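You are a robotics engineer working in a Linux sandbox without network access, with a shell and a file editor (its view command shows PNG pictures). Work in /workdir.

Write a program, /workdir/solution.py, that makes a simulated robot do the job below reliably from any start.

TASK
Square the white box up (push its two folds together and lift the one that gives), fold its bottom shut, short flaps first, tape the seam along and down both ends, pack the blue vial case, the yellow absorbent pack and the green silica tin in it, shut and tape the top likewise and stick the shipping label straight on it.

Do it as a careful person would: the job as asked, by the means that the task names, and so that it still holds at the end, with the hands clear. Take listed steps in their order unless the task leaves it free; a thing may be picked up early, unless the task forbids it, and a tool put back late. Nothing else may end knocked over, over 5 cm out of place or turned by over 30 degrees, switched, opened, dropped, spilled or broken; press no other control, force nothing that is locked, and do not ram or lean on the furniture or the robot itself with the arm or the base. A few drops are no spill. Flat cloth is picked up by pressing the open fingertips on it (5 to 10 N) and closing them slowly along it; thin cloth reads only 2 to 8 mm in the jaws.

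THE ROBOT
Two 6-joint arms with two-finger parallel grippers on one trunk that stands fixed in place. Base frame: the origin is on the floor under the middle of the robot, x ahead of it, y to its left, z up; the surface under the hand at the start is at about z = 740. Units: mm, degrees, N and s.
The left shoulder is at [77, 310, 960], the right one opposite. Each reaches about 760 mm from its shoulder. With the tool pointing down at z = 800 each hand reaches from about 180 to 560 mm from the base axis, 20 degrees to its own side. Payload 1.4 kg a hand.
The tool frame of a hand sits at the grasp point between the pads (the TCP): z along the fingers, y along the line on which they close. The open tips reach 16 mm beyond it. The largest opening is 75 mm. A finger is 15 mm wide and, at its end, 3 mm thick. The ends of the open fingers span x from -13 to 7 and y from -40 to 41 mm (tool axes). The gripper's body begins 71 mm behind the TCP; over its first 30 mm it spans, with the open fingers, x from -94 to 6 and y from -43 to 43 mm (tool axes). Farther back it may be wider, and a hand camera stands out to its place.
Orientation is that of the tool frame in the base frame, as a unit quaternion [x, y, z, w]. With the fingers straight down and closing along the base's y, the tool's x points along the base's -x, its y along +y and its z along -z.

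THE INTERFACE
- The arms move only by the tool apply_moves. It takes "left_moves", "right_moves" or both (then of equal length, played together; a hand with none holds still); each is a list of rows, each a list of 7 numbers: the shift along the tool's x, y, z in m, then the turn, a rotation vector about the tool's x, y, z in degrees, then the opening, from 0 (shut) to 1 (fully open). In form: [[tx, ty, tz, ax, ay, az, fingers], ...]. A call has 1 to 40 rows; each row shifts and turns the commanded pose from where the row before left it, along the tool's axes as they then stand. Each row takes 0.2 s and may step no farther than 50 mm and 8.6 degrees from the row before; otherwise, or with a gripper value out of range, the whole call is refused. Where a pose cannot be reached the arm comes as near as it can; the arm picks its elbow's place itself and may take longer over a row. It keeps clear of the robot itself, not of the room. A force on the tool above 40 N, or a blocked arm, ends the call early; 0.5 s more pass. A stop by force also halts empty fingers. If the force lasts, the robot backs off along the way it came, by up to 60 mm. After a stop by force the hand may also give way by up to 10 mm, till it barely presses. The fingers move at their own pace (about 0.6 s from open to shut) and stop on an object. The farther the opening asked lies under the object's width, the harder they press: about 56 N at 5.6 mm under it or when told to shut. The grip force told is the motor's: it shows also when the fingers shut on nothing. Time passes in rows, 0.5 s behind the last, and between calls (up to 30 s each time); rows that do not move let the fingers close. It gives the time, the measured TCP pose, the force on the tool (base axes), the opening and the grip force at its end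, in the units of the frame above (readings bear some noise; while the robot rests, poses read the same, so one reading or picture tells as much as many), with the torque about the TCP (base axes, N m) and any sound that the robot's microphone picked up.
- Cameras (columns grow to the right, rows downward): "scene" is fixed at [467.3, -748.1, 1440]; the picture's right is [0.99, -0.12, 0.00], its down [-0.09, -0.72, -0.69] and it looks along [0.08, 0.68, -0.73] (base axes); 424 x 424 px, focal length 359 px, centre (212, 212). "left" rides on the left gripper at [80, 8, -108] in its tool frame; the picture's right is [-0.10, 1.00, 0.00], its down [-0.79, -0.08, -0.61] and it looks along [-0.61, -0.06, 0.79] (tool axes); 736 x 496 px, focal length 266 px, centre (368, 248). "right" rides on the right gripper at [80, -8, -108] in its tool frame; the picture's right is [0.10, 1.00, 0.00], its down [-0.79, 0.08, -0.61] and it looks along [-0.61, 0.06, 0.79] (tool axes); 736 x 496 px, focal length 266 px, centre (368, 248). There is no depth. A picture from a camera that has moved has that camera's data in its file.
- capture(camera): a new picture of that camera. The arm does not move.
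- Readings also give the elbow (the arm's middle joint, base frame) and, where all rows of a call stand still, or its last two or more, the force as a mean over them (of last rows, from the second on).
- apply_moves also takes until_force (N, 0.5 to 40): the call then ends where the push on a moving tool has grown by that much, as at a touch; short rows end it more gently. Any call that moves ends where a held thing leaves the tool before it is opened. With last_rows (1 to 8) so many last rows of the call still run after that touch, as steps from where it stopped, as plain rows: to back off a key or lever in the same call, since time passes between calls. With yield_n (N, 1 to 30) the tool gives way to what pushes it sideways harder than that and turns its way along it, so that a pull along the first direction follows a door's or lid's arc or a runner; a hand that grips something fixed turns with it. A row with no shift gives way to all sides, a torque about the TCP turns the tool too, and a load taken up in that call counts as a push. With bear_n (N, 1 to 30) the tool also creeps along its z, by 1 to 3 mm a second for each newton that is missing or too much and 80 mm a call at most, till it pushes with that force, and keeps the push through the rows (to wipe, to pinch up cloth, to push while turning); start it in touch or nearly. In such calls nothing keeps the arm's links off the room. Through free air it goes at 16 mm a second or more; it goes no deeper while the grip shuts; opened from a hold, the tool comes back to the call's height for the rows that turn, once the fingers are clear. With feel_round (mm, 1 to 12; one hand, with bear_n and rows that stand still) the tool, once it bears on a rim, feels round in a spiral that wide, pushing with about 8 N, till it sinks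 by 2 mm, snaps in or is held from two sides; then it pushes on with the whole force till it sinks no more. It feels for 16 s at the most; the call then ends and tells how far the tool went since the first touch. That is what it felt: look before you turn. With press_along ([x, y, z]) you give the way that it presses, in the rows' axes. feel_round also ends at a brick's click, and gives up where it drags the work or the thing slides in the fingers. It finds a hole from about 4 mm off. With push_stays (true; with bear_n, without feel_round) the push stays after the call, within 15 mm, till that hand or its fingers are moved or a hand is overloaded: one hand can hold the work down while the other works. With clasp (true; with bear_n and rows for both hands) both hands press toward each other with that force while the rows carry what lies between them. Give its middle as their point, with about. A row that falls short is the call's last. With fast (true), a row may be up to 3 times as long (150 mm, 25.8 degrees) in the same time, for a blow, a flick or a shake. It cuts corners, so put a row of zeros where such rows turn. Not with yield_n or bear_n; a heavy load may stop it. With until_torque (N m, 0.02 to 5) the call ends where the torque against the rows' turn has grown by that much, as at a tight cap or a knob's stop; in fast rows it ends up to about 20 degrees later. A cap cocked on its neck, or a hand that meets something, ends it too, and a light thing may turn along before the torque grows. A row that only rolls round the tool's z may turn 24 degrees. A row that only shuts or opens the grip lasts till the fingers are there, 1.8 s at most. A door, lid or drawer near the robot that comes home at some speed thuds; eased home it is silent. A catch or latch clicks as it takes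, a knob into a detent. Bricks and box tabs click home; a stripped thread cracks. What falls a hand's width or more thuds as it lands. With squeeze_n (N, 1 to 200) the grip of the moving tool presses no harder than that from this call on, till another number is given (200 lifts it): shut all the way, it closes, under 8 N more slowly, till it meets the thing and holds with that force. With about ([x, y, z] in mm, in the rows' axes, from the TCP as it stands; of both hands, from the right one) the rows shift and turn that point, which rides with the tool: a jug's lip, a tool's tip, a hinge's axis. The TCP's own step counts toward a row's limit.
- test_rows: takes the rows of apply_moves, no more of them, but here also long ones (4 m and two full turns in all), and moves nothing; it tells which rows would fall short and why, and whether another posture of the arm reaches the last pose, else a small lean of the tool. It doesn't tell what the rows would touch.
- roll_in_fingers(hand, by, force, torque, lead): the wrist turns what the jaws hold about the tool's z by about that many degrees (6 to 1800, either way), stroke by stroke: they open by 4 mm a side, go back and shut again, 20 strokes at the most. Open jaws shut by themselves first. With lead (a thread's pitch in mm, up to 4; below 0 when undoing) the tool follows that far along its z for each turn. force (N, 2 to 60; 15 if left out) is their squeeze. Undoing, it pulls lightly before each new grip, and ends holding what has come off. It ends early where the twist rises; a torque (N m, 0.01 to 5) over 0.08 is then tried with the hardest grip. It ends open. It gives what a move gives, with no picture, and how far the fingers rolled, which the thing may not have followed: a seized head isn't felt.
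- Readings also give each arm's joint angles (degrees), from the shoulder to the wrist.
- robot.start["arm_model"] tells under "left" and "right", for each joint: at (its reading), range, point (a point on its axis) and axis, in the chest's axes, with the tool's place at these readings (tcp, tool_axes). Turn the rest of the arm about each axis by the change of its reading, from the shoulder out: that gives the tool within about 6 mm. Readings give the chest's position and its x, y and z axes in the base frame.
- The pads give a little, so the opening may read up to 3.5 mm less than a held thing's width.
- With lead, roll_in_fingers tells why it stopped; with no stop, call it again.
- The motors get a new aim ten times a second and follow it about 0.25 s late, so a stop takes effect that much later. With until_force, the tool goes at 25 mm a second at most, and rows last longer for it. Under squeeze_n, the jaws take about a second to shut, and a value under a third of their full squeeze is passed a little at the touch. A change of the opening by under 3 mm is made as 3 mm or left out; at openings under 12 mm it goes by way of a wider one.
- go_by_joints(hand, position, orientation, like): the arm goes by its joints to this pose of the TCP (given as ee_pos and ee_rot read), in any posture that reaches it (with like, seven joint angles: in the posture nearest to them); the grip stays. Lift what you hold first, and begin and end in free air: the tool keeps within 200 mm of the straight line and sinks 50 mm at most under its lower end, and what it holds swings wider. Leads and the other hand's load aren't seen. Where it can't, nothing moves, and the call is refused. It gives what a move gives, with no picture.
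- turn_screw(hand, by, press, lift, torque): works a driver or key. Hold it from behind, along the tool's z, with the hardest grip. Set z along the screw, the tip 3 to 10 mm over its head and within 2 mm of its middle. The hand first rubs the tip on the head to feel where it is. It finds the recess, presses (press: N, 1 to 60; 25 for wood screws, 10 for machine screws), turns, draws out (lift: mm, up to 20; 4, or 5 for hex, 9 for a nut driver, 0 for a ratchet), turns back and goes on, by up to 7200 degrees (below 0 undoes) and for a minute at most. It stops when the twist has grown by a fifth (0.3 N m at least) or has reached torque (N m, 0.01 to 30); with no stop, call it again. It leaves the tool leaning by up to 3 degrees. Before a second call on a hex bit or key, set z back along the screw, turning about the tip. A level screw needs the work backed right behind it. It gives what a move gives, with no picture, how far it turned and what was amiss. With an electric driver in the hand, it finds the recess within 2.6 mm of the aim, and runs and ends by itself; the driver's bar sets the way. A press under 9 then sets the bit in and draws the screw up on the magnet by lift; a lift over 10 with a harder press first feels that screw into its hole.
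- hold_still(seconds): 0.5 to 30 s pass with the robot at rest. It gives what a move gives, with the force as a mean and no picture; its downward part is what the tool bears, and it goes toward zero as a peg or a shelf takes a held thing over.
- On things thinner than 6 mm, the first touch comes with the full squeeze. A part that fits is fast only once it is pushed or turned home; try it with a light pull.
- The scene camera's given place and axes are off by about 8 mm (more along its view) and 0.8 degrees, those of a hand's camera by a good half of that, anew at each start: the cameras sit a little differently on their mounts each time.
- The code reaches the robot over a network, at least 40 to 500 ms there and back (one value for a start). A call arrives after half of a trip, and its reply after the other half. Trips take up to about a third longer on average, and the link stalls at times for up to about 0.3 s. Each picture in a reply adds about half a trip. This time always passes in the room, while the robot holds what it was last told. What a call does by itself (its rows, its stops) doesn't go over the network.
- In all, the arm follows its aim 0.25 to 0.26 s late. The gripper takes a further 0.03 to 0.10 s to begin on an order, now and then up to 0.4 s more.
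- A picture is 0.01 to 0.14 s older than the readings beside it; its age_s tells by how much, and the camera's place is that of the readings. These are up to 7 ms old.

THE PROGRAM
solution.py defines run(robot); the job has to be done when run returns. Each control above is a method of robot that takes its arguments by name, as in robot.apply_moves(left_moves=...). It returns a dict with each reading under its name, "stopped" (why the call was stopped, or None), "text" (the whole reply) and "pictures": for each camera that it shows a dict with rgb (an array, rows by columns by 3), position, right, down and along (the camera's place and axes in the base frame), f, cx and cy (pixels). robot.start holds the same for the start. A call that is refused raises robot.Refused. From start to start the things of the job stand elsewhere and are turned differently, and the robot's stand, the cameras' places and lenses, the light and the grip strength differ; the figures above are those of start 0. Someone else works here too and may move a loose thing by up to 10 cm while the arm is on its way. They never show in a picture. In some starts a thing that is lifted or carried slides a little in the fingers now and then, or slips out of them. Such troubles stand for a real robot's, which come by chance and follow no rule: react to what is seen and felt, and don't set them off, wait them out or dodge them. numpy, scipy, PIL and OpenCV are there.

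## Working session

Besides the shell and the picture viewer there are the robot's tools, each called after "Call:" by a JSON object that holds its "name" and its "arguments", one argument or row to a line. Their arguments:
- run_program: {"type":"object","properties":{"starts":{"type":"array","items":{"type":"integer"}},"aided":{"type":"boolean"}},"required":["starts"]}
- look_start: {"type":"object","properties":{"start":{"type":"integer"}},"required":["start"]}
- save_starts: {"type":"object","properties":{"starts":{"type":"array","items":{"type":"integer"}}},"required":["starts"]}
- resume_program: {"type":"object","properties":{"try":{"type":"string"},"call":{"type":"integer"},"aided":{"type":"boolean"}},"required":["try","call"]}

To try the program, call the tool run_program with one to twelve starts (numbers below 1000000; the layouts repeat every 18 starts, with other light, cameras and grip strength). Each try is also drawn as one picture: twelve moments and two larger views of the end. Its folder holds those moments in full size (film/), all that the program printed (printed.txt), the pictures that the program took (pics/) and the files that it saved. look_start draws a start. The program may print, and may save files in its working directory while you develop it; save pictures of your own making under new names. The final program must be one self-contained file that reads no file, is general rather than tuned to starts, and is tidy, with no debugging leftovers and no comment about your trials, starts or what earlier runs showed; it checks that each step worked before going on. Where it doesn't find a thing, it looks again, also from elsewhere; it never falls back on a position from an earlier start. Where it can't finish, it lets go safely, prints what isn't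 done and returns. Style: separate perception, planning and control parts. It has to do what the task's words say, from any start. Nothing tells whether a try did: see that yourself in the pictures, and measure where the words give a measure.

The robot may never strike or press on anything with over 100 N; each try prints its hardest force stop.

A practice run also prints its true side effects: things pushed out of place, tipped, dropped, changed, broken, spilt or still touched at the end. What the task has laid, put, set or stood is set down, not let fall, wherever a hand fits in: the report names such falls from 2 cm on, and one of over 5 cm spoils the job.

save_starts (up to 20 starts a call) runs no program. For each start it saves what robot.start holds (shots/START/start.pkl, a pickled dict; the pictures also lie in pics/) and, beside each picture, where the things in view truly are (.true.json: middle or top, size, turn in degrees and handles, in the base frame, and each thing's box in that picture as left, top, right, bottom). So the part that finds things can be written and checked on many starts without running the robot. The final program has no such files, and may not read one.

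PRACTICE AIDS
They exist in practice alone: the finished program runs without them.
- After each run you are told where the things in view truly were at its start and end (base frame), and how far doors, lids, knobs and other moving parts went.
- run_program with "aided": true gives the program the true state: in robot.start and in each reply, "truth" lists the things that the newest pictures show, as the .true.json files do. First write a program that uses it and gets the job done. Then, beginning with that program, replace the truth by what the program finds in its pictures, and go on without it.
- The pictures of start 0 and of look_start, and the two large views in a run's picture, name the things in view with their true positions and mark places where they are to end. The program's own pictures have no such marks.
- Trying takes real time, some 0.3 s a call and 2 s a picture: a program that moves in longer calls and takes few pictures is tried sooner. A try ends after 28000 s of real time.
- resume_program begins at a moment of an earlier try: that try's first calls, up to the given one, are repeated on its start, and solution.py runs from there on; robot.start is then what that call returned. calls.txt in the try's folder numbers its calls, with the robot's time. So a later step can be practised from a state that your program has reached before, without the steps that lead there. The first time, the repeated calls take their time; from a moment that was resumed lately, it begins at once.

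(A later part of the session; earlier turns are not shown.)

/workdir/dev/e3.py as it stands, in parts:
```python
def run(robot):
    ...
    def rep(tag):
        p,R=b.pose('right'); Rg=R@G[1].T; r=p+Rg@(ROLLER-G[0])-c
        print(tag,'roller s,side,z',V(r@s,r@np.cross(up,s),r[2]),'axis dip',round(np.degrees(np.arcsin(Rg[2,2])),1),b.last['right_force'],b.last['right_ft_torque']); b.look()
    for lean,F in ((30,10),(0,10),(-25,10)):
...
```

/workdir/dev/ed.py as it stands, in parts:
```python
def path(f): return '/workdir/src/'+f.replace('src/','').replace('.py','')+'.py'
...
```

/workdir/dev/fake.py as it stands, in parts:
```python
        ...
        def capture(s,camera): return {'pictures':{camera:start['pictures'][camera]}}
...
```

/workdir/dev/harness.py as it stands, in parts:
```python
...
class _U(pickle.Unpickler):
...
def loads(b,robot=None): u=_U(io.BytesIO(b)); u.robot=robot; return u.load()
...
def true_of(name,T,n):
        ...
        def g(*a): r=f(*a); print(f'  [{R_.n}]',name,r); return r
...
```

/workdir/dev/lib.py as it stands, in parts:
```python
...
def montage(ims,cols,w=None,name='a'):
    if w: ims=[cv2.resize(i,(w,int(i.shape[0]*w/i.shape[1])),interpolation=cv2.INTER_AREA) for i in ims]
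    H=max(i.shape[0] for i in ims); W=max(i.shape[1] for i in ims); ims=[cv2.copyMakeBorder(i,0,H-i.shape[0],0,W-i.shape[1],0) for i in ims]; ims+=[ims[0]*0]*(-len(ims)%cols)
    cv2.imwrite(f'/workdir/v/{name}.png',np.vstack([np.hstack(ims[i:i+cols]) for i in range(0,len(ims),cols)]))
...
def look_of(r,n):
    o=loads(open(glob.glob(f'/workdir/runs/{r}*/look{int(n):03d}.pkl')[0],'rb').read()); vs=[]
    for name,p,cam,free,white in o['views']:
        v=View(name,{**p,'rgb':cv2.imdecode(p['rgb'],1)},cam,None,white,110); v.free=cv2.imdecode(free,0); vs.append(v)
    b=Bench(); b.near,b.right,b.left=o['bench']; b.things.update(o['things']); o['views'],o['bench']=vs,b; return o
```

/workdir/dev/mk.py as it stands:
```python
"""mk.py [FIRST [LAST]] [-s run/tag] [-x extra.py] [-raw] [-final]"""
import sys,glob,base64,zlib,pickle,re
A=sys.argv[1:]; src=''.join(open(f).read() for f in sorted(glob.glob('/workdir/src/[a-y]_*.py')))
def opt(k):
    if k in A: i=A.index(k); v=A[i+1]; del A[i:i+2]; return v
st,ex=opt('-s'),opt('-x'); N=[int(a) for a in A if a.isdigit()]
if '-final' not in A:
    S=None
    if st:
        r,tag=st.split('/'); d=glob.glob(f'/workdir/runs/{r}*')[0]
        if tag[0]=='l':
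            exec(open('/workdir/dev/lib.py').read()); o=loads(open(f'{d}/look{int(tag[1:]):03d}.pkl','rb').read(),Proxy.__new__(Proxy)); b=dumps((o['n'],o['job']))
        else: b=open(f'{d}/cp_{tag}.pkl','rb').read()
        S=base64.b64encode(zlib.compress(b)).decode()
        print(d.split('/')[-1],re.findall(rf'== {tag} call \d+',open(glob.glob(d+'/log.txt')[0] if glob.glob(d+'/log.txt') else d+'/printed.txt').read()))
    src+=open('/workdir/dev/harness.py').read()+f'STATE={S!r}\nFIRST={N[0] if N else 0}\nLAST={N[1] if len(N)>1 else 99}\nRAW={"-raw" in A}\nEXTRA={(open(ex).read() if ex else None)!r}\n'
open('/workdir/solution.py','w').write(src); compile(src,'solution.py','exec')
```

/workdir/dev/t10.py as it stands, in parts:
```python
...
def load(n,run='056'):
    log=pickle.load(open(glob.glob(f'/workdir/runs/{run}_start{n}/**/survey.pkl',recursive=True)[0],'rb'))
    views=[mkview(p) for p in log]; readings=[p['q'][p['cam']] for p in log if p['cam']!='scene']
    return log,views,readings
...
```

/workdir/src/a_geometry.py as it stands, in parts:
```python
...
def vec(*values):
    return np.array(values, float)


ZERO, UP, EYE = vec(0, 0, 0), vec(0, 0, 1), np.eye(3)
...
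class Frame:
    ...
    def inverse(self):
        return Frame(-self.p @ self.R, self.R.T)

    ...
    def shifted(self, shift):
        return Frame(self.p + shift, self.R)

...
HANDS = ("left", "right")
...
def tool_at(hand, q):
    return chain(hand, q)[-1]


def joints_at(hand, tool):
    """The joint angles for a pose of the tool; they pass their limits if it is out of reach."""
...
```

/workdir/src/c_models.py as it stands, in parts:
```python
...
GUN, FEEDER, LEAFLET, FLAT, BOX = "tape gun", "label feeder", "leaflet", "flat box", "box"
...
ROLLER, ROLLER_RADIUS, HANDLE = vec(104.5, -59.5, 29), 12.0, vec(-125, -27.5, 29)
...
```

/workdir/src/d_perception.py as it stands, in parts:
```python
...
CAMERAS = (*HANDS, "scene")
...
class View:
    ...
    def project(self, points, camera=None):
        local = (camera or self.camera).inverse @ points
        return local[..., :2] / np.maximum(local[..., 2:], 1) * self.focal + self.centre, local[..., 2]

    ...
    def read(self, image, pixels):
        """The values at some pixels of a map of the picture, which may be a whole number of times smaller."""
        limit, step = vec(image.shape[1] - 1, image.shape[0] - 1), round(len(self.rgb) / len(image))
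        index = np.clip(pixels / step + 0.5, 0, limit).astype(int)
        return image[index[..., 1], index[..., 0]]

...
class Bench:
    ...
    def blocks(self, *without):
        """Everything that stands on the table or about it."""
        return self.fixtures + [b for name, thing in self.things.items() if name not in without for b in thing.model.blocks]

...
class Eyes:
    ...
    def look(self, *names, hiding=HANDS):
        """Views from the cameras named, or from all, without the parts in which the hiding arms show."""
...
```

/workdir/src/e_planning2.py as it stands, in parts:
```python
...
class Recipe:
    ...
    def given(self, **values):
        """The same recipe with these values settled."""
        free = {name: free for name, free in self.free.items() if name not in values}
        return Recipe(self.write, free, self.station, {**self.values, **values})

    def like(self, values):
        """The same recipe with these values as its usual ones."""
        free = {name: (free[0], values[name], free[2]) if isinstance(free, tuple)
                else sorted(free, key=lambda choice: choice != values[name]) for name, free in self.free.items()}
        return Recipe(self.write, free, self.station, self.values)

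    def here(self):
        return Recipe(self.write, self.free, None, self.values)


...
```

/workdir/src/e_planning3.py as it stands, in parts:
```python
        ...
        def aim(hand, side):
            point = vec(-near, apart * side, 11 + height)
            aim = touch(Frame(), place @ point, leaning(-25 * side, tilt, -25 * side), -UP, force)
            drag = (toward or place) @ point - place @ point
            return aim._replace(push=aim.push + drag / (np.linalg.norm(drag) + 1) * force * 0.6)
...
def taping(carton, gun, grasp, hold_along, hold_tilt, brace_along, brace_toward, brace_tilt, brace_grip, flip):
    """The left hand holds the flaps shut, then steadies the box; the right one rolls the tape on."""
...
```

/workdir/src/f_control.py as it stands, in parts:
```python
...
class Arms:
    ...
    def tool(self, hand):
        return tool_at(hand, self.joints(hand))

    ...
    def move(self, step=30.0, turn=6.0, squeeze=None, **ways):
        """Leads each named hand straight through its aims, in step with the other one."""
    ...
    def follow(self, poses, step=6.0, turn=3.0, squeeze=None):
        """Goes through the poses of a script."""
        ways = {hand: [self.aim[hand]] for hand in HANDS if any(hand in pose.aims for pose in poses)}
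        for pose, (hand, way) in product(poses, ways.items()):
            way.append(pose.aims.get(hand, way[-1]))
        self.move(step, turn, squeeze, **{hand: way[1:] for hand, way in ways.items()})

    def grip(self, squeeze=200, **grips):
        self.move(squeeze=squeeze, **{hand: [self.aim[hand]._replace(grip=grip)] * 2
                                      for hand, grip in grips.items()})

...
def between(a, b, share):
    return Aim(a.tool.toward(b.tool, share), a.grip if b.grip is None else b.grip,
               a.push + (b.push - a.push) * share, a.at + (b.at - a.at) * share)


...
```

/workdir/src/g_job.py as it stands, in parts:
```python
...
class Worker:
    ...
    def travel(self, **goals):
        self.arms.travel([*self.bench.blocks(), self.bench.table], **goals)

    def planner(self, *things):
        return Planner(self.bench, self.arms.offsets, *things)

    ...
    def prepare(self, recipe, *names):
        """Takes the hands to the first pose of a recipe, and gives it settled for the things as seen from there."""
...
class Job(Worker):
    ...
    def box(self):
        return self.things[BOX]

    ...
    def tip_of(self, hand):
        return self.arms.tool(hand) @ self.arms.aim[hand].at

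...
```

```bash
cd /workdir && export OMP_NUM_THREADS=1 && cat > dev/x1.py <<'E'
J=JOB; A=J.arms
gun,grasp=A.load['right']
plan=J.planner(J.box,gun).plan(taping.given(grasp=grasp).here())
recipe=taping.given(grasp=grasp.shifted(3*UP)).like(plan.values).here()
script=J.planner(J.box,gun).plan(recipe).script
top=J.box.top
def rep(tag):
    a=A.aim['right']; t=A.tool('right'); L=lambda p:(top.inverse@p).round(0)
    told=tool_at('right',joints_at('right',A.told['right'])+A.offsets['right'])
    print(tag,'aim',L(a.tool@a.at),'told',L(told@a.at),'is',L(t@a.at),'F',np.round(A.reply['right_force']),'LF',np.round(A.reply['left_force']),'left',L(J.tip_of('left')),A.heard.count('rip'),'snap'*('snap' in A.heard))
for name,poses in script.items():
    if name=='swap': A.travel(J.bench.blocks(BOX)+poses[0].worked.blocks,left=poses[0].aims['left'])
    elif name=='finish':
        last=A.aim['right']
        for p in poses[:3]:
            for s in (1/3,2/3,1):
                A.move(4,3,right=between(last,p.aims['right'],s)); rep(f'fin'); J.eyes.look()
            last=p.aims['right']
        break
    else: A.follow(poses,8 if name in ("ready","let go","brace","leave") else 4)
    rep(name)
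E
python dev/mk.py 99 99 -s 104_start26/l255 -x dev/x1.py; sed -n '/^ROLLER\|^HANDLE\|^HUB/p' src/c_models.py; sed -n '/^def gun_model/,/^def /p' src/c_models.py
```

```text
104_start26 []
ROLLER, ROLLER_RADIUS, HANDLE = vec(104.5, -59.5, 29), 12.0, vec(-125, -27.5, 29)
HUB, HUB_RADIUS = vec(0, 0, 54), 37.5
def gun_model():
    """The gun lies on its side, with its x from the handle toward the roller."""
    return joined(cuboid((129, 22, 28), "red", HANDLE, 9), drum(ROLLER_RADIUS, 48, "dark", ROLLER),
                  drum(54, 48, "orange", (0, 0, 30), hollow=38), drum(HUB_RADIUS, 0, "red", HUB))


# The tape on its way from the roll to the roller.
LOOSE_TAPE = cuboid((106, 0, 48), "orange", spacing=5).at(Frame((52, -63, 29), rot_z(-9.5)))
FEEDER_BODY = cuboid((107, 118, 73), "dark", (4.7, 0, 36.5))
MODELS = {
    CASE: cuboid(ITEM_SIZE[CASE], "blue", (0, 0, 19), 7),
    PACK: cuboid(ITEM_SIZE[PACK], "yellow", (0, 0, 15), 7),
    TIN: drum(24, 36, "green", (0, 0, 18)),
    GUN: gun_model(),
    FEEDER: joined(FEEDER_BODY, cuboid(LABEL_SIZE, "white", LABEL_PLACE, 6)),
    BARE_FEEDER: FEEDER_BODY,
    LABEL: cuboid(LABEL_SIZE + 25 * UP, "white", -12 * UP),     # with the room into which it droops
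    LEAFLET: cuboid((297, 420, 0), "grey", spacing=20).at(placing((-148.5, 0, 0), ZERO, rot_y(-63))),
    FLAT: flat_box_model(),
}


@dataclass(frozen=True)
class Thing:
    name: str
    place: Frame
    is_round, on_side = False, False

    @property
    def ways_up(self):
        return [self]

    @property
    def form(self):
        return MODELS[self.name]

    @property
    def holding(self):
        return HOLDING[self.name]

    @cached_property
    def model(self):
        return self.form.at(self.place)

    def at(self, place):
        return replace(self, place=place)


@dataclass(frozen=True)
class Item(Thing):
    """One of the things to be packed. After a fall it may lie on its side."""
    may_have_fallen: bool = False
    on_side: bool = False

    @property
    def size(self):
        return ITEM_SIZE[self.name][[0, 2, 1] if self.on_side else [0, 1, 2]]

    @property
    def form(self):
        if not self.on_side:
            return MODELS[self.name]
        length, width, height = self.size / 2
        form = MODELS[self.name].at(placing(UP * width, UP * height, rot_x(90)))
        flanks = outline([((x, -width, height), (x, width, height)) for x in (-length, length)], 5)
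        return joined(form, flanks) if self.name == TIN else form

    @property
    def ways_up(self):
        return [self, replace(self, on_side=not self.on_side)] if self.may_have_fallen else [self]

    @property
    def holding(self):
        return HOLDING[self.name]._replace(width=self.size[1])

    @property
    def is_round(self):
        return self.name == TIN and not self.on_side


def thing_at(name, place, lost=False):
```

Call:
{"name": "resume_program", "arguments": {
  "try": "104_start26",
  "call": 255,
  "aided": true
}}

```text
start 26: the program ran to its end; ended at 622 s after 44 calls; force stops 0; side effects: parcel back bottom is still touched; parcel gun is still touched; picture: runs/105_start26/film.png
truly, at the start (base frame, mm): blue vial case middle [363.0, 235.0, 759.0], turned -110.0 degrees; white box inside top [422.0, 5.0, 818.0], turned -112.0 degrees; yellow absorbent pack middle [465.0, 426.0, 755.0], turned -24.0 degrees; green silica tin middle [313.0, -290.0, 758.0], turned -86.0 degrees; shipping label middle [485.0, 254.0, 815.0], turned -72.0 degrees; white box back bottom flap middle [325.0, -118.0, 751.0], turned to 0.0 degrees (shut 90.0, open 0.0); white box right bottom flap middle [316.0, -152.0, 744.0], turned to -0.0 degrees (shut 90.0, open 0.0); white box front bottom flap middle [381.0, 22.0, 742.0], turned to 0.0 degrees (shut 90.0, open 0.0); label feeder middle [510.0, 262.0, 777.0], turned -72.0 degrees; white box left bottom flap middle [398.0, 53.0, 748.0], turned to 0.0 degrees (shut 90.0, open 0.0); white box back wall middle [408.0, -151.0, 751.0], turned to 178.0 degrees (shut 90.0, open 0.0); white box right wall middle [395.0, -183.0, 744.0], turned to 2.0 degrees (shut 90.0, open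 0.0); white box left wall middle [477.0, 21.0, 748.0], turned to 2.0 degrees (shut 90.0, open 0.0); white box back top flap middle [490.0, -184.0, 751.0], turned to 0.0 degrees (shut 90.0, open 0.0); white box right top flap middle [474.0, -215.0, 744.0], turned to -0.0 degrees (shut 90.0, open 0.0); white box front top flap middle [546.0, -44.0, 742.0], turned to 0.0 degrees (shut 90.0, open 0.0)
truly, at the end (base frame, mm): white box middle [430.0, -237.0, 866.0], turned -44.0 degrees; blue vial case middle [363.0, 235.0, 759.0], turned -110.0 degrees; white box inside top [484.0, -182.0, 910.0], turned -44.0 degrees; yellow absorbent pack middle [465.0, 426.0, 755.0], turned -24.0 degrees; green silica tin middle [313.0, -290.0, 758.0], turned -86.0 degrees; shipping label middle [485.0, 254.0, 815.0], turned -72.0 degrees; white box back bottom flap middle [512.0, -156.0, 916.0], turned to 90.3 degrees (shut 90.0, open 0.0); white box left bottom flap middle [431.0, -131.0, 912.0], turned to 90.0 degrees (shut 90.0, open 0.0); red tape gun middle [342.0, -66.0, 1057.0], turned -45.0 degrees; white box back wall middle [539.0, -128.0, 865.0], turned to 90.9 degrees (shut 90.0, open 0.0); white box left wall middle [404.0, -105.0, 865.0], turned to 89.1 degrees (shut 90.0, open 0.0); white box front bottom flap middle [457.0, -209.0, 916.0], turned to 90.3 degrees (shut 90.0, open 0.0); white box right bottom flap middle [538.0, -233.0, 912.0], turned to 90.1 degrees (shut 90.0, open 0.0); white box left top flap middle [404.0, -106.0, 781.0], turned to 1.3 degrees (shut 90.0, open 0.0); white box right wall middle [564.0, -261.0, 866.0], turned to 89.1 degrees (shut 90.0, open 0.0); white box front top flap middle [427.0, -240.0, 778.0], turned to -5.8 degrees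 (shut 90.0, open 0.0)
truly, parts that move: white box back bottom flap turns from 90 (shut) to 0 (open) degrees: 0 at the start, -4.4 to 90.3 on the way, 90.3 at the end; white box right bottom flap turns from 90 (shut) to 0 (open) degrees: -0 at the start, -0.2 to 131.8 on the way, 90.1 at the end; white box front bottom flap turns from 90 (shut) to 0 (open) degrees: 0 at the start, -4.3 to 90.3 on the way, 90.3 at the end; white box left bottom flap turns from 90 (shut) to 0 (open) degrees: 0 at the start, -0.9 to 151.8 on the way, 90 at the end; white box back wall turns from 90 (shut) to 0 (open) degrees: 178 at the start, 67.1 to 178 on the way, 90.9 at the end; white box right wall turns from 90 (shut) to 0 (open) degrees: 2 at the start, 2 to 112.9 on the way, 89.1 at the end; white box left wall turns from 90 (shut) to 0 (open) degrees: 2 at the start, 2 to 112.9 on the way, 89.1 at the end; white box back top flap turns from 90 (shut) to 0 (open) degrees: 0 at the start, 0 to 12.4 on the way, 8.3 at the end
 taping  w0.3 1s  
 taping  w0.6 0s  
ready aim [-166.    0.  -25.] told [-178.   -9.  -14.] is [-168.   -1.  -26.] F [ 5. -1. -4.] LF [-2.  3. -2.] left [91.  2. 98.] 0 
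hold aim [-166.    0.  -25.] told [-178.   -9.  -14.] is [-168.   -0.  -27.] F [ 3. -1. -3.] LF [-1.  3. 24.] left [78.  4. -9.] 0 
  [258] heard rip, rip, rip stopped None
wall aim [-106.    0.   22.] told [-117.   -9.   33.] is [-105.    1.   23.] F [ 5. -1. -2.] LF [-1.  2. 24.] left [78.  3. -9.] 3 
  [260] heard rip, rip stopped None
start aim [-25.   0.  12.] told [-32.   1.   9.] is [-38.  -3.  16.] F [ 4. -2.  4.] LF [-2.  1. 24.] left [78.  3. -9.] 2 
  [261] heard rip stopped None
let go aim [-25.   0.  12.] told [-32.   1.   9.] is [-38.  -3.  16.] F [ 3. -1.  4.] LF [-3.  5. -2.] left [73.  2. 39.] 1 
swap aim [-25.   0.  12.] told [-32.   1.   9.] is [-37.  -3.  15.] F [ 3. -1.  3.] LF [0. 0. 2.] left [ 40. -51.  43.] 0 
brace aim [-25.   0.  12.] told [-32.   1.   9.] is [-36.  -2.  15.] F [ 1. -1.  1.] LF [ 0. -0. 25.] left [ 46. -51. -12.] 0 
  [264] heard rip stopped None
fin aim [-3.  0.  9.] told [-6.  3.  6.] is [-14.  -3.  15.] F [ 2. -0.  4.] LF [ 0.  1. 24.] left [ 46. -51. -12.] 1 
  [268] heard rip stopped None
fin aim [18.  0.  9.] told [19.  5.  4.] is [ 8. -4. 15.] F [ 3. -0.  5.] LF [ 0. -0. 24.] left [ 46. -51. -12.] 1 
  [272] heard rip stopped None
fin aim [40.  0. 12.] told [44.  6.  5.] is [33. -2. 15.] F [ 2. -0.  4.] LF [-1.  1. 25.] left [ 46. -51. -12.] 1 
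  [276] heard rip stopped None
fin aim [53.  0. 11.] told [58.  7.  2.] is [47. -0. 15.] F [ 2. -1.  4.] LF [ 1. -0. 25.] left [ 46. -51. -12.] 1 
  [280] heard rip stopped None
fin aim [66.  0. 11.] told [72.  7.  1.] is [62.  0. 15.] F [ 2. -0.  4.] LF [ 1. -0. 25.] left [ 46. -51. -12.] 1 
fin aim [80.  0. 12.] told [86.  6.  2.] is [75.  0. 15.] F [ 0. -1.  4.] LF [ 0. -0. 25.] left [ 46. -51. -12.] 0 
fin aim [89.  0. 11.] told [95.  4.  3.] is [83.  1. 14.] F [ 2. -1.  4.] LF [-1.  1. 25.] left [ 46. -51. -12.] 0 
fin aim [98.  0. 11.] told [104.   1.   4.] is [94.  3. 14.] F [ 2. -1.  2.] LF [-0. -1. 24.] left [ 46. -51. -12.] 0 
fin aim [108.   0.  12.] told [114.  -1.   7.] is [106.   3.  14.] F [ 0. -1.  2.] LF [-1.  0. 24.] left [ 46. -51. -12.] 0 
== 99 call 299 t=621
END cpu 3
```

```bash
cd /workdir && export OMP_NUM_THREADS=1 && cat > dev/t.py <<'E'
import sys; sys.path.insert(0,'dev'); from lib import *
ims=[]
for n in (267,275,283,291,299):
    o=look_of('105_start26',n); gun,grasp=o['load']['right']; held=o['tools']['right']@grasp.inverse
    for v in o['views']:
        c=v.project((held@ROLLER)[None])[0][0]; s=4 if v.name=='scene' else 1; h=45 if v.name=='scene' else 180
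        im=cv2.resize(v.rgb[:,:,::-1],None,fx=s,fy=s,interpolation=cv2.INTER_CUBIC); im=cv2.getRectSubPix(im,(2*h*s,2*h*s),tuple(np.clip(c,0,[735,495])*s)); cv2.putText(im,f'{n} {v.name}',(5,20),0,.7,(0,255,255),2); ims.append(im)
ims=[ims[3*i+j] for j in range(3) for i in range(5)]
montage(ims,5)
E
python dev/t.py
```

```text
(no output)
```

View /workdir/v/a.png

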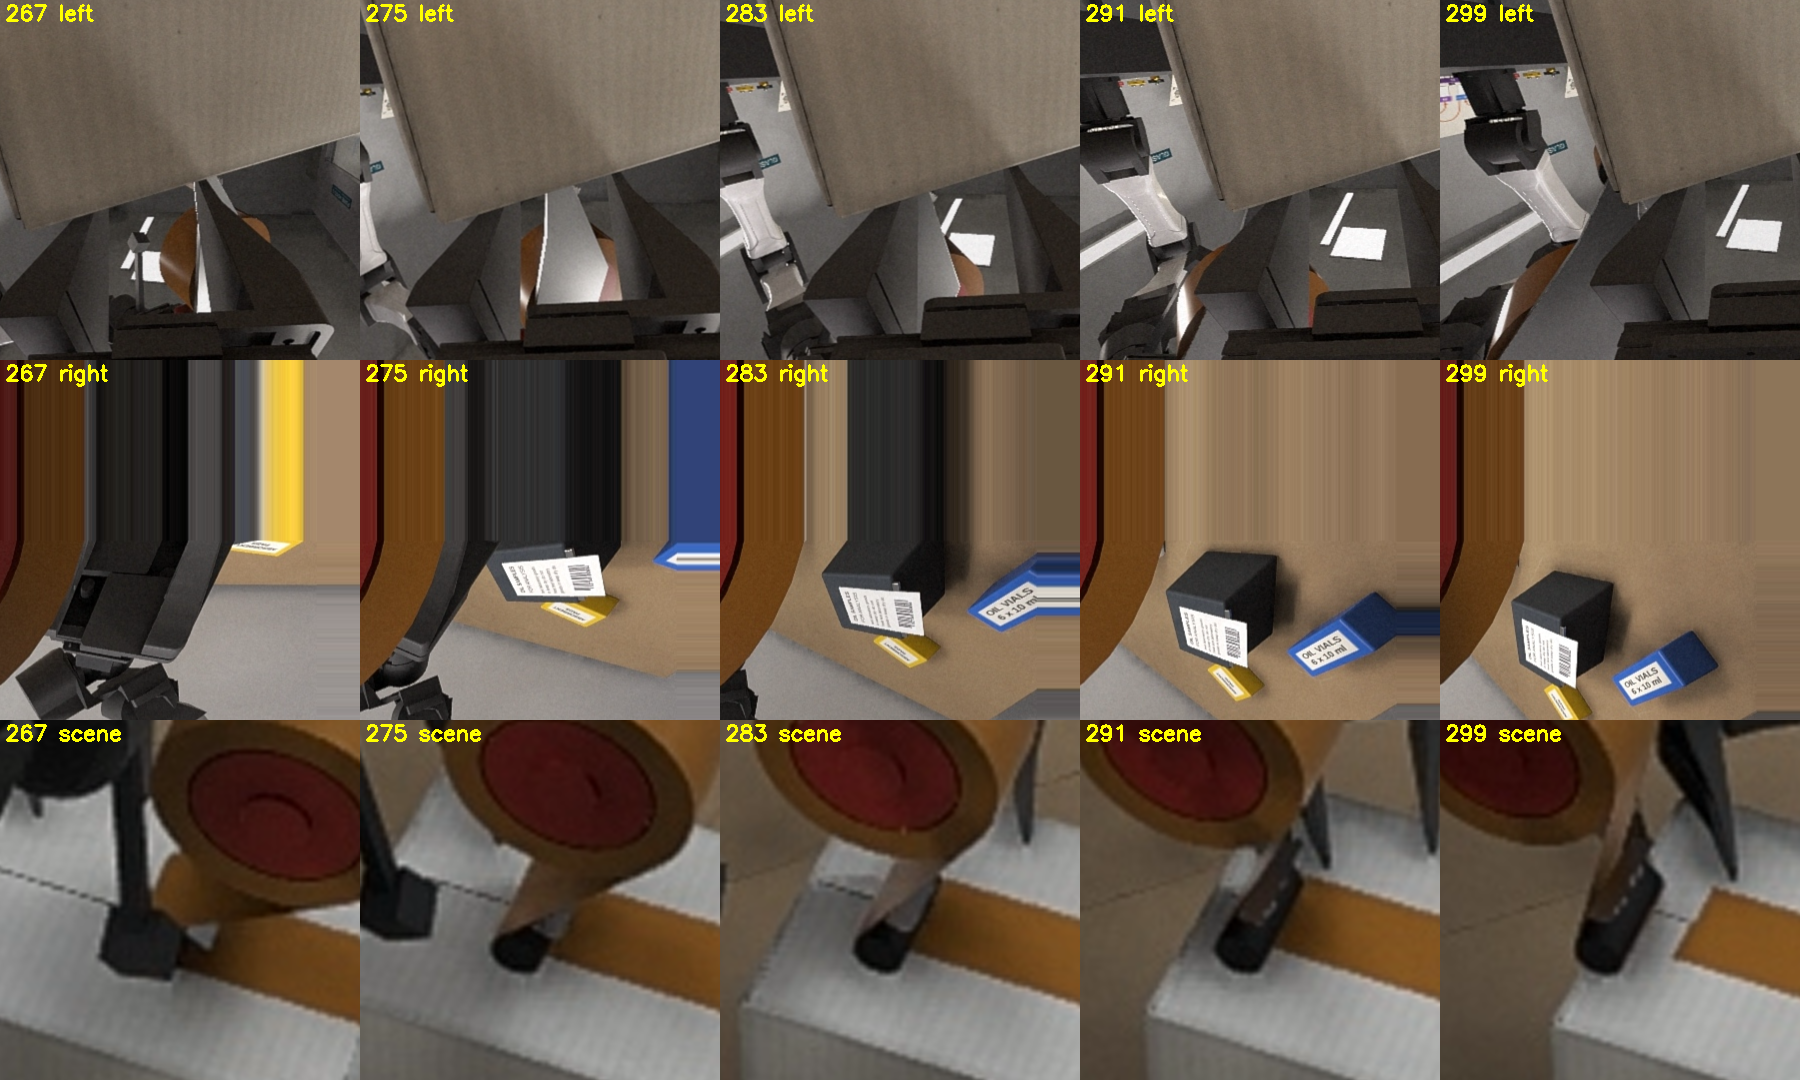

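```bash
cd /workdir && for r in runs/10[014]_start*; do echo -n "${r:5}: "; grep " tape " $r/moves.txt | grep "ask \[0 0 -2[78]\]" | sed 's/.*l at \[[^]]*\] off \(\[[^]]*\]\).*| r at \[[^]]*\] off \(\[[^]]*\]\) \([0-9]*d\).*push \(\[[^]]*\]\) F \(\[[^]]*\]\).*/L\1 R\2 \3 F\5 ;/' | head -2 | tr '\n' ' '; echo; done; python - <<'E'
import sys; sys.path.insert(0,'dev'); from lib import *
o=look_of('105_start26',299); print({k:v for k,v in o['truth']['red tape gun'].items()})
E
```

```text
100_start0: L[-2.3 -3.1 -11.1] R[1.5 -4.6 -0.9] 1d F[1 -1 2] ; L[-4. -4. -8.] R[3.5 -4.2 -0.4] 2d F[3 0 2] ; 
100_start1: L[-5.8 1.9 -6.9] R[8.6 -2.6 3.1] 2d F[2 0 4] ; L[-4. 1.7 -9.2] R[9.9 -3.8 1.7] 2d F[2 0 2] ; 
100_start2: L[-7.2 -0.3 -10.1] R[17.2 -7.3 3.2] 3d F[2 -1 4] ; L[-3.6 3.2 -9.4] R[10.6 -5.5 1.6] 2d F[1 0 3] ; 
100_start3: L[-1.2 2.7 -11.5] R[9.9 -5.1 2.4] 3d F[3 -1 3] ; L[-2.2 5.8 -10.2] R[10.9 -4.1 2.2] 3d F[2 0 3] ; 
100_start4: L[-6.3 3. -10.6] R[6.7 -2.1 0.7] 1d F[3 -1 2] ; L[-5.8 -0.5 -11.9] R[6.3 -3.3 -0.7] 1d F[1 -2 2] ; 
100_start6: L[-3.8 2. -9.9] R[8.6 -1.8 1.7] 2d F[2 -1 3] ; L[-1.3 3.3 -10.8] R[9.4 -4.5 0.1] 2d F[3 -1 2] ; 
101_start25: L[-3.9 1.8 -8.8] R[14. -5.7 3.4] 3d F[2 -1 3] ; L[-2. 2. -9.4] R[7.8 -3.1 0.4] 1d F[2 -1 1] ; 
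101_start27: L[-3.6 1.8 -8.7] R[8.3 -3.4 1.2] 2d F[2 -1 3] ; L[-3.1 4.3 -10.1] R[3.5 -2.6 0.9] 1d F[3 -1 2] ; 
101_start28: L[-4. 1.1 -11.3] R[11.7 -4. 2.5] 3d F[2 -2 4] ; 
101_start29: L[-8.1 1.2 -11.8] R[12.8 -2.9 3.2] 3d F[3 0 4] ; L[-8.8 3. -8. ] R[7.7 -2. 2.6] 2d F[2 0 4] ; 
101_start31: L[-3.7 3.1 -10.6] R[14.4 -4.4 7.9] 4d F[3 0 5] ; L[-6.4 2.4 -12.8] R[11.8 -3.6 2.2] 3d F[2 0 1] ; 
101_start32: L[-5.6 2.1 -10.7] R[12. 0.6 1. ] 3d F[2 0 3] ; L[-3.4 2.6 -9. ] R[11.4 -2.4 -0.4] 2d F[1 -1 3] ; 
101_start33: L[2.5 2. -10.2] R[11.6 -3.4 2.3] 2d F[1 -1 2] ; L[3.2 -1.3 -7.8] R[12.2 -4. 2. ] 3d F[3 -1 2] ; 
101_start34: L[-4.5 -0.7 -10.7] R[11.5 -4.1 2.1] 3d F[2 0 2] ; L[-4.4 -2.9 -9.5] R[14.4 -4.6 1.8] 2d F[2 -1 3] ; 
104_start23: 
104_start26: L[-5.6 1.6 -11. ] R[10.5 -5.4 3.9] 2d F[2 0 3] ; L[-3.9 1.6 -10.5] R[9.9 -4.2 3.2] 2d F[1 0 2] ; 
104_start28: L[-4.1 0.5 -8.9] R[10.1 -4. 3.4] 2d F[1 -1 3] ; L[-4.7 0. -9.8] R[7.8 -8.9 4. ] 2d F[2 -2 2] ; 
104_start30: L[-5.8 3.1 -13.7] R[8.1 -3.2 -0.1] 2d F[1 -1 3] ; L[-4. 3.4 -11.9] R[4.1 -2.5 1.4] 2d F[3 0 2] ; 
104_start35: L[-7.9 -0.9 -11.1] R[10.3 -5. 0.8] 2d F[1 0 3] ; L[-6.1 2.2 -10.7] R[8. -4.4 0.3] 2d F[1 -1 2] ; 
104_start36: L[-3.7 2. -11.9] R[6. -4. -0.] 2d F[2 0 2] ; L[-1.5 2.2 -9.5] R[8.4 -7.3 1.6] 2d F[2 0 2] ; 
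104_start37: L[-0. 1.2 -8.8] R[-6.3 -10.1 -14.4] 3d F[-1 0 -4] ; L[-2.5 2.5 -9.5] R[8.6 -4.8 1.5] 2d F[2 0 3] ; 
104_start38: L[-3.2 -3.9 -9.8] R[10.2 -5.7 3.9] 2d F[2 -1 2] ; L[-5.5 -1.9 -11.2] R[5.8 -3.7 0. ] 1d F[0 0 -2] ; 
{'name': 'red tape gun', 'centre': [342.0, -66.0, 1057.0], 'size': [307.0, 125.0, 58.0], 'yaw': -45.0, 'tilt': 89, 'foot_top_z': [912.0, 1202.0], 'handles': [[283.0, -7.0, 1102.0]], 'n': 299}
```

```bash
cd /workdir && export OMP_NUM_THREADS=1 && cat > dev/x1.py <<'E'
J=JOB; A=J.arms
gun,grasp=A.load['right']
plan=J.planner(J.box,gun).plan(taping.given(grasp=grasp).here())
recipe=taping.given(grasp=grasp.shifted(3*UP)).like(plan.values).here()
plan=J.planner(J.box,gun).plan(recipe); script=plan.script; print({k:round(v,1) for k,v in plan.values.items() if k!='grasp'})
top=J.box.top; OUT=8; FORCE=1
for name,poses in script.items():
    for p in poses:
        if name in('swap','brace','leave') and 'left' in p.aims: p.aims['left']=p.aims['left']._replace(tool=p.aims['left'].tool.shifted(-OUT*top.R[:,1]))
        if name=='finish': a=p.aims['right']; p.aims['right']=a._replace(push=a.push*vec(1,1,FORCE))
    if name=='swap': A.travel(J.bench.blocks(BOX)+poses[0].worked.blocks,left=poses[0].aims['left'])
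    else: A.follow(poses,8 if name in ("ready","let go","brace","leave") else 4)
    if name=='brace': J.eyes.look()
E
python dev/mk.py 99 99 -s 104_start26/l255 -x dev/x1.py
```

```text
104_start26 []
```

Call:
{"name": "resume_program", "arguments": {
  "try": "104_start26",
  "call": 255,
  "aided": true
}}

```text
start 26: the program ran to its end; ended at 628 s after 16 calls; force stops 0; side effects: parcel gun is still touched; picture: runs/106_start26/film.png
truly, at the start (base frame, mm): blue vial case middle [363.0, 235.0, 759.0], turned -110.0 degrees; white box inside top [422.0, 5.0, 818.0], turned -112.0 degrees; yellow absorbent pack middle [465.0, 426.0, 755.0], turned -24.0 degrees; green silica tin middle [313.0, -290.0, 758.0], turned -86.0 degrees; shipping label middle [485.0, 254.0, 815.0], turned -72.0 degrees; white box back bottom flap middle [325.0, -118.0, 751.0], turned to 0.0 degrees (shut 90.0, open 0.0); white box right bottom flap middle [316.0, -152.0, 744.0], turned to -0.0 degrees (shut 90.0, open 0.0); white box front bottom flap middle [381.0, 22.0, 742.0], turned to 0.0 degrees (shut 90.0, open 0.0); label feeder middle [510.0, 262.0, 777.0], turned -72.0 degrees; white box left bottom flap middle [398.0, 53.0, 748.0], turned to 0.0 degrees (shut 90.0, open 0.0); white box back wall middle [408.0, -151.0, 751.0], turned to 178.0 degrees (shut 90.0, open 0.0); white box right wall middle [395.0, -183.0, 744.0], turned to 2.0 degrees (shut 90.0, open 0.0); white box left wall middle [477.0, 21.0, 748.0], turned to 2.0 degrees (shut 90.0, open 0.0); white box back top flap middle [490.0, -184.0, 751.0], turned to 0.0 degrees (shut 90.0, open 0.0); white box right top flap middle [474.0, -215.0, 744.0], turned to -0.0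 degrees (shut 90.0, open 0.0); white box front top flap middle [546.0, -44.0, 742.0], turned to 0.0 degrees (shut 90.0, open 0.0)
truly, at the end (base frame, mm): white box middle [425.0, -243.0, 866.0], turned -44.0 degrees; blue vial case middle [363.0, 235.0, 759.0], turned -110.0 degrees; white box inside top [478.0, -188.0, 911.0], turned -44.0 degrees; yellow absorbent pack middle [465.0, 426.0, 755.0], turned -24.0 degrees; green silica tin middle [313.0, -290.0, 758.0], turned -86.0 degrees; shipping label middle [485.0, 254.0, 815.0], turned -72.0 degrees; white box back bottom flap middle [507.0, -161.0, 917.0], turned to 90.3 degrees (shut 90.0, open 0.0); red tape gun middle [349.0, -69.0, 1109.0], turned -44.0 degrees; white box left bottom flap middle [426.0, -138.0, 913.0], turned to 90.0 degrees (shut 90.0, open 0.0); white box back wall middle [533.0, -134.0, 866.0], turned to 90.9 degrees (shut 90.0, open 0.0); white box front bottom flap middle [452.0, -216.0, 917.0], turned to 90.3 degrees (shut 90.0, open 0.0); white box left wall middle [399.0, -111.0, 866.0], turned to 89.1 degrees (shut 90.0, open 0.0); white box right bottom flap middle [533.0, -239.0, 913.0], turned to 90.0 degrees (shut 90.0, open 0.0); white box right wall middle [560.0, -266.0, 866.0], turned to 89.1 degrees (shut 90.0, open 0.0); white box front top flap middle [425.0, -243.0, 778.0], turned to 0.2 degrees (shut 90.0, open 0.0); white box right top flap middle [560.0, -267.0, 781.0], turned to -1.2 degrees (shut 90.0, open 0.0)
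truly, parts that move: white box back bottom flap turns from 90 (shut) to 0 (open) degrees: 0 at the start, 0 to 90.3 on the way, 90.3 at the end; white box right bottom flap turns from 90 (shut) to 0 (open) degrees: -0 at the start, -0 to 90.1 on the way, 90 at the end; white box front bottom flap turns from 90 (shut) to 0 (open) degrees: 0 at the start, 0 to 90.3 on the way, 90.3 at the end; white box left bottom flap turns from 90 (shut) to 0 (open) degrees: 0 at the start, 0 to 90.1 on the way, 90 at the end; white box back wall turns from 90 (shut) to 0 (open) degrees: 178 at the start, 90.9 to 178 on the way, 90.9 at the end; white box right wall turns from 90 (shut) to 0 (open) degrees: 2 at the start, 2 to 89.1 on the way, 89.1 at the end; white box left wall turns from 90 (shut) to 0 (open) degrees: 2 at the start, 2 to 89.1 on the way, 89.1 at the end; white box back top flap turns from 90 (shut) to 0 (open) degrees: 0 at the start, 0 to 0 on the way, 0 at the end
 taping  w0.3 1s  
 taping  w0.6 0s  
{'hold_along': np.float64(71.6), 'hold_tilt': np.float64(37.0), 'brace_along': np.float64(39.5), 'brace_toward': np.float64(121.9), 'brace_tilt': np.float64(74.7), 'brace_grip': np.float64(0.7), 'flip': 0}
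  [258] heard rip, rip stopped None
  [260] heard rip, rip, rip, rip stopped None
  [267] heard rip, rip, rip, rip stopped None
  [268] heard rip stopped None
  [270] heard snap stopped None
== 99 call 271 t=627
END cpu 3
```

```bash
cd /workdir && export OMP_NUM_THREADS=1 && cat > dev/t.py <<'E'
import sys; sys.path.insert(0,'dev'); from lib import *
for r,ns in (('104_start26',(255,)),('105_start26',(267,275,283,291,299)),('106_start26',(266,))):
  for n in ns:
    o=look_of(r,n); T=o['truth']; g=T['red tape gun']
    print(r,n,true_of(BOX,T,o['n']),[(k[10:],v['now']) for k,v in T.items() if 'top flap' in k and v['n']>o['n']-4],'gun',g['centre'],g['yaw'],g['tilt'],g['handles'],g['n'])
    gun,grasp=o['load']['right']; held=o['tools']['right']@grasp.inverse; print('      believed handle',held@HANDLE,'roller',held@ROLLER,'z axis',held.R[:,2].round(3).tolist())
E
python dev/t.py; python - <<'E'
import cv2,glob
f=sorted(glob.glob('/workdir/runs/106_start26/film/*'))[-1]; im=cv2.imread(f)
cv2.imwrite('/workdir/v/a.png',cv2.resize(im[140:340,260:460],None,fx=3,fy=3,interpolation=cv2.INTER_CUBIC))
E
```

```text
104_start26 255 (478,-190,135) z866 tip180 wall89 bb46 rb88 lb88 fb47 [('right top flap', -1.2), ('left top flap', 1.3), ('front top flap', 0.5)] gun [637.0, -341.0, 1026.0] 134.0 90 [[628.0, -333.0, 1120.0]] 255
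      believed handle [ 635.3 -317.5 1121.5] roller [ 604.9 -290.3  893.4] z axis [-0.683, -0.731, 0.004]
105_start26 267 (480,-188,135) z866 tip180 wall89 bb90 lb90 fb90 rb90 bt8 [('back top flap', 8.3), ('left top flap', 1.3), ('front top flap', -1.8), ('right top flap', -1.2)] gun [506.0, -219.0, 1078.0] -37.0 91 [[483.0, -199.0, 1168.0]] 267
      believed handle [ 489.5 -187.8 1166.1] roller [ 492.3 -186.3  934.4] z axis [-0.679, -0.734, -0.013]
105_start26 275 (484,-184,134) z866 tip179 wall89 bb90 lb90 fb90 rb90 ft-5 [('left top flap', 1.3), ('front top flap', -5.1), ('right top flap', -1.2)] gun [448.0, -164.0, 1080.0] -43.0 90 [[412.0, -130.0, 1161.0]] 275
      believed handle [ 418.2 -120.8 1160.3] roller [ 456.4 -155.6  934.5] z axis [-0.682, -0.731, -0.003]
105_start26 283 (484,-183,135) z866 tip179 wall89 bb90 lb90 fb90 rb90 ft-6 [('left top flap', 1.3), ('front top flap', -5.6)] gun [409.0, -128.0, 1077.0] -44.0 90 [[364.0, -84.0, 1148.0]] 283
      believed handle [ 369.2  -76.4 1147.5] roller [ 434.2 -137.7  933.7] z axis [-0.682, -0.731, 0.002]
105_start26 291 (484,-183,135) z866 tip179 wall89 bb90 lb90 fb90 rb90 ft-6 [('left top flap', 1.3), ('front top flap', -5.8)] gun [375.0, -96.0, 1069.0] -45.0 90 [[321.0, -44.0, 1127.0]] 291
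      believed handle [ 326.6  -37.2 1127.9] roller [ 417.4 -123.7  933. ] z axis [-0.682, -0.732, 0.007]
105_start26 299 (484,-182,134) z866 tip179 wall89 bb90 lb90 fb90 rb90 ft-6 [('left top flap', 1.3), ('front top flap', -5.8)] gun [342.0, -66.0, 1057.0] -45.0 89 [[283.0, -7.0, 1102.0]] 299
      believed handle [ 288.2   -1.8 1105.4] roller [ 400.  -109.6  933.5] z axis [-0.686, -0.728, 0.011]
106_start26 266 (478,-188,135) z866 tip180 wall89 bb90 lb90 fb90 rb90 [('front top flap', -0.6), ('right top flap', -1.2)] gun [533.0, -246.0, 1073.0] -28.0 90 [[518.0, -233.0, 1166.0]] 266
      believed handle [ 524.7 -219.7 1164.8] roller [ 506.4 -201.7  934.5] z axis [-0.679, -0.734, -0.003]
```

View /workdir/v/a.png

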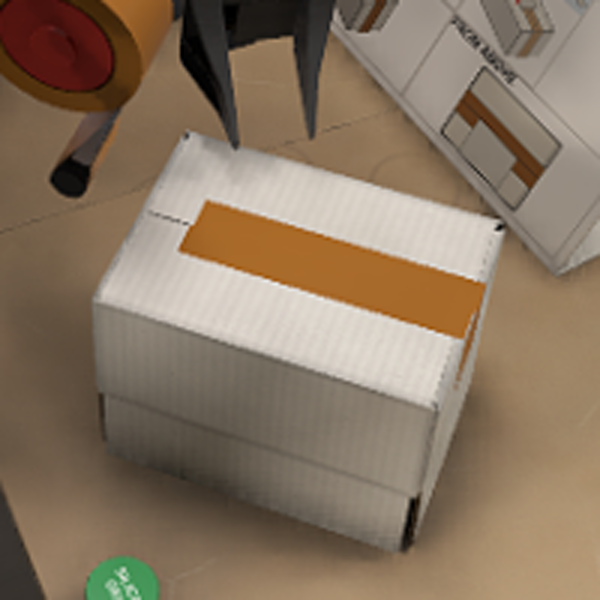

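```bash
cd /workdir && export OMP_NUM_THREADS=1 && cat > dev/t.py <<'E'
import sys; sys.path.insert(0,'dev'); from lib import *
for r in ('104_start26','104_start37'):
  s=''
  for f in sorted(glob.glob(f'runs/{r}/look*.pkl')):
    o=loads(open(f,'rb').read()); T=o['truth']
    if o['n']>260: break
    g=lambda k:(f"{T[k]['now']:.1f}" if k in T and T[k]['n']>o['n']-4 else '-')
    s+=f" {o['n']}:{g('white box back top flap')}/{g('white box front top flap')}"
  print(r,s)
E
python dev/t.py; cat > dev/x1.py <<'E'
J=JOB; A=J.arms
def q(tag):
    for c in CAMERAS: R_.capture(camera=c)
    T=R_.truth; g=lambda k:(f"{T[k]['now']:.1f}@{T[k]['centre'][0]:.0f},{T[k]['centre'][2]:.0f}" if k in T and T[k]['n']>R_.n-3 else '-')
    print(tag,'far',g('white box back top flap'),'near',g('white box front top flap'),true_of(BOX,T,R_.n),'F',np.round(A.reply['left_force']+A.reply['right_force']))
recipe=J.prepare(standing_up,BOX); print({k:round(v) for k,v in recipe.values.items()})
script=recipe(J.box,sole=12)
A.follow(script['take'],8); A.grip(25,left=0.0,right=0.0); q('take')
A.follow(script['turn'][:3],8,2.5); q('turn3')
A.follow(script['turn'][3:],8,2.5); q('turn')
for sole in (12,8,5,2,-2.5):
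    script=recipe(J.box,sole=sole); A.follow(script['rest'],3); q(f'sole {sole}')
A.grip(3,left=0.0,right=0.0); q('light')
last={h:A.aim[h] for h in HANDS}
for p in script['swing']:
    for s in (1/3,2/3,1):
        A.move(3,3,**{h:between(last[h],p.aims[h],s) for h in HANDS}); q('swing')
    last=p.aims
A.grip(left=0.5,right=0.5); q('open')
A.follow(script['leave'],10); q('left')
E
python dev/mk.py 99 99 -s 104_start37/l75 -x dev/x1.py
```

```text
104_start26  33:0.0/- 40:0.0/- 44:0.0/0.0 59:0.0/0.0 63:0.0/0.0 70:0.0/- 74:-/- 90:1.6/1.6 94:1.6/1.6 102:1.5/1.0 110:-/1.0 114:1.5/1.0 122:1.4/-0.4 129:1.2/-0.3 133:1.2/-0.3 137:1.2/-0.3 145:1.0/0.5 152:-/0.3 156:1.4/0.3 164:1.3/1.3 172:-/1.0 176:1.4/1.0 184:-/1.4 188:-/1.4 192:-/1.4 202:-/1.4 206:-/1.4 213:-/0.6 217:-/0.6 225:5.8/0.6 233:5.3/0.4 240:-/0.5 244:-/0.5 248:6.1/0.5 253:-/0.5 254:-/0.5 255:-/0.5
104_start37  33:-/0.0 37:-/0.0 47:0.0/0.0 51:0.0/0.0 64:0.1/0.0 68:0.1/0.0 75:0.1/0.1 79:0.1/- 99:1.1/- 103:-/0.1 111:1.1/0.0 119:1.2/-1.3 123:1.2/-1.3 131:1.1/-1.3 135:-/-1.3 139:-/-1.3 149:1.1/-1.3 153:1.1/-1.3 160:-0.0/0.0 164:-0.0/0.0 172:1.4/0.1 180:-/0.6 187:-/1.7 191:-/1.7 195:1.7/1.7 200:-/1.7 201:-/1.7 202:-/1.7 223:-/1.3 226:-/1.3 229:-/1.3 239:-/1.3 243:-/1.3 250:-/0.8 254:-/0.8 258:-/0.8
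104_start37 []
```

Call:
{"name": "resume_program", "arguments": {
  "try": "104_start37",
  "call": 75,
  "aided": true
}}

```text
start 37: the program ran to its end; ended at 235 s after 74 calls; force stops 0; side effects: none; picture: runs/107_start37/film.png
truly, at the start (base frame, mm): white box middle [521.0, 4.0, 742.0], turned -98.0 degrees; blue vial case middle [455.0, 374.0, 759.0], turned 42.0 degrees; white box inside top [477.0, 10.0, 818.0], turned -98.0 degrees; yellow absorbent pack middle [450.0, 214.0, 755.0], turned -142.0 degrees; green silica tin middle [444.0, -349.0, 758.0], turned -124.0 degrees; shipping label middle [738.0, 274.0, 815.0], turned -89.0 degrees; white box back bottom flap middle [413.0, -132.0, 751.0], turned to 0.0 degrees (shut 90.0, open 0.0); white box left bottom flap middle [442.0, 50.0, 748.0], turned to 0.0 degrees (shut 90.0, open 0.0); white box right bottom flap middle [412.0, -168.0, 744.0], turned to -0.0 degrees (shut 90.0, open 0.0); white box front bottom flap middle [433.0, 16.0, 742.0], turned to 0.0 degrees (shut 90.0, open 0.0); white box left wall middle [526.0, 39.0, 748.0], turned to 2.0 degrees (shut 90.0, open 0.0); white box back wall middle [501.0, -144.0, 751.0], turned to 178.0 degrees (shut 90.0, open 0.0); white box right wall middle [496.0, -179.0, 744.0], turned to 2.0 degrees (shut 90.0, open 0.0); white box left top flap middle [610.0, 27.0, 748.0], turned to 0.0 degrees (shut 90.0, open 0.0); white box back top flap middle [589.0, -156.0, 751.0], turned to 0.0 degrees (shut 90.0, open 0.0); white box right top flap middle [580.0, -191.0, 744.0], turned to -0.0 degrees (shut 90.0, open 0.0)
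truly, at the end (base frame, mm): white box middle [362.0, -4.0, 862.0], turned -90.0 degrees; blue vial case middle [455.0, 374.0, 759.0], turned 42.0 degrees; white box inside top [437.0, -5.0, 909.0], turned -90.0 degrees; yellow absorbent pack middle [410.0, 497.0, 755.0], turned -126.0 degrees; green silica tin middle [444.0, -349.0, 758.0], turned -124.0 degrees; shipping label middle [738.0, 274.0, 815.0], turned -89.0 degrees; white box right bottom flap middle [436.0, -116.0, 949.0], turned to 0.8 degrees (shut 90.0, open 0.0); white box left bottom flap middle [437.0, 107.0, 949.0], turned to 0.0 degrees (shut 90.0, open 0.0); white box back bottom flap middle [513.0, -6.0, 955.0], turned to 0.1 degrees (shut 90.0, open 0.0); white box front bottom flap middle [360.0, -4.0, 951.0], turned to 0.1 degrees (shut 90.0, open 0.0); white box right wall middle [438.0, -117.0, 864.0], turned to 89.7 degrees (shut 90.0, open 0.0); white box left wall middle [439.0, 107.0, 864.0], turned to 89.7 degrees (shut 90.0, open 0.0); white box back wall middle [515.0, -6.0, 866.0], turned to 90.3 degrees (shut 90.0, open 0.0); white box right top flap middle [440.0, -117.0, 780.0], turned to -0.1 degrees (shut 90.0, open 0.0); white box left top flap middle [442.0, 106.0, 780.0], turned to 1.4 degrees (shut 90.0, open 0.0); white box back top flap middle [517.0, -6.0, 778.0], turned to 1.0 degrees (shut 90.0, open 0.0)
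truly, parts that move: white box back bottom flap turns from 90 (shut) to 0 (open) degrees: 0 at the start, 0 to 0.1 on the way, 0.1 at the end; white box left bottom flap turns from 90 (shut) to 0 (open) degrees: 0 at the start, 0 to 1.7 on the way, 0 at the end; white box right bottom flap turns from 90 (shut) to 0 (open) degrees: -0 at the start, -0.7 to 1.1 on the way, 0.8 at the end; white box front bottom flap turns from 90 (shut) to 0 (open) degrees: 0 at the start, 0 to 0.1 on the way, 0.1 at the end; white box left wall turns from 90 (shut) to 0 (open) degrees: 2 at the start, 2 to 114.6 on the way, 89.7 at the end; white box back wall turns from 90 (shut) to 0 (open) degrees: 178 at the start, 65.4 to 178 on the way, 90.3 at the end; white box right wall turns from 90 (shut) to 0 (open) degrees: 2 at the start, 2 to 114.6 on the way, 89.7 at the end; white box left top flap turns from 90 (shut) to 0 (open) degrees: 0 at the start, 0 to 1.4 on the way, 1.4 at the end
 standing_up  w3.5 2s  xtures/1@take1=4
  [79] box (548,-29,90) tip90 lean8 [0,0,0,0] T (545,-28,89) z818 tip90 wall82  2s
{'x': 441, 'y': -4, 'yaw': 90, 'pitch': 18, 'last': 27, 'lift': 45, 'up': 6, 'deep': 17}
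take far 0.1@633,895 near - (544,-28,89) z818 tip90 wall90  F [-0.  1.  1.  0. -1. -1.]
turn3 far 0.1@598,928 near 0.1@542,785 (487,-22,88) z888 tip112 wall90  F [-0. -1. -2.  1.  1. -2.]
turn far 0.1@483,856 near - (374,-4,88) z900 tip153 wall90  F [-3.  2. -2. -2. -1. -2.]
sole 12 far 0.1@482,850 near - (374,-4,88) z894 tip153 wall90  F [0. 0. 1. 1. 2. 0.]
sole 8 far 0.1@482,845 near - (374,-4,88) z890 tip153 wall90  F [ 2. -0.  0.  4.  2.  1.]
sole 5 far 0.1@481,842 near - (372,-4,89) z887 tip153 wall90  F [ 0. -2.  1.  2.  1.  0.]
sole 2 far 0.1@481,839 near - (372,-4,89) z884 tip153 wall90  F [ 1. -1.  1.  3.  1.  0.]
sole -2.5 far 0.1@481,835 near - (372,-4,88) z880 tip153 wall90  F [ 0. -1.  4. -1. -1. -2.]
light far 0.1@481,835 near - (372,-4,88) z880 tip153 wall90  F [ 2. -1.  4.  1. -0.  1.]
swing far 0.1@488,827 near - (382,-4,89) z878 tip157 wall90  F [-3.  2.  3. -3. -2. -2.]
swing far 0.1@494,816 near - (394,-4,89) z876 tip162 wall90  F [-3.  1.  4. -3. -3.  0.]
swing far 0.1@500,805 near - (405,-4,89) z874 tip167 wall90  F [-4.  2.  1. -4. -1. -0.]
swing far 0.1@506,792 near - (418,-4,89) z870 tip173 wall90  F [-2.  1.  4. -2. -3.  0.]
swing far 0.1@510,780 near 0.1@356,773 (429,-4,88) z866 tip177 wall90  F [-2.  2.  1. -4. -1.  1.]
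swing far 6.3@514,778 near 0.1@365,774 (440,-4,89) z864 tip178 wall90 bt6 F [-5.  2.  6. -6. -2.  4.]
open far 1.0@517,778 near 0.1@364,774 (438,-5,89) z864 tip178 wall90  F [ 2. -1.  2. -2.  0. -0.]
left far 1.0@517,778 near 0.1@364,774 (438,-5,89) z864 tip178 wall90  F [ 1.  0. -2.  3.  1.  1.]
== 99 call 149 t=234
END cpu 5
```

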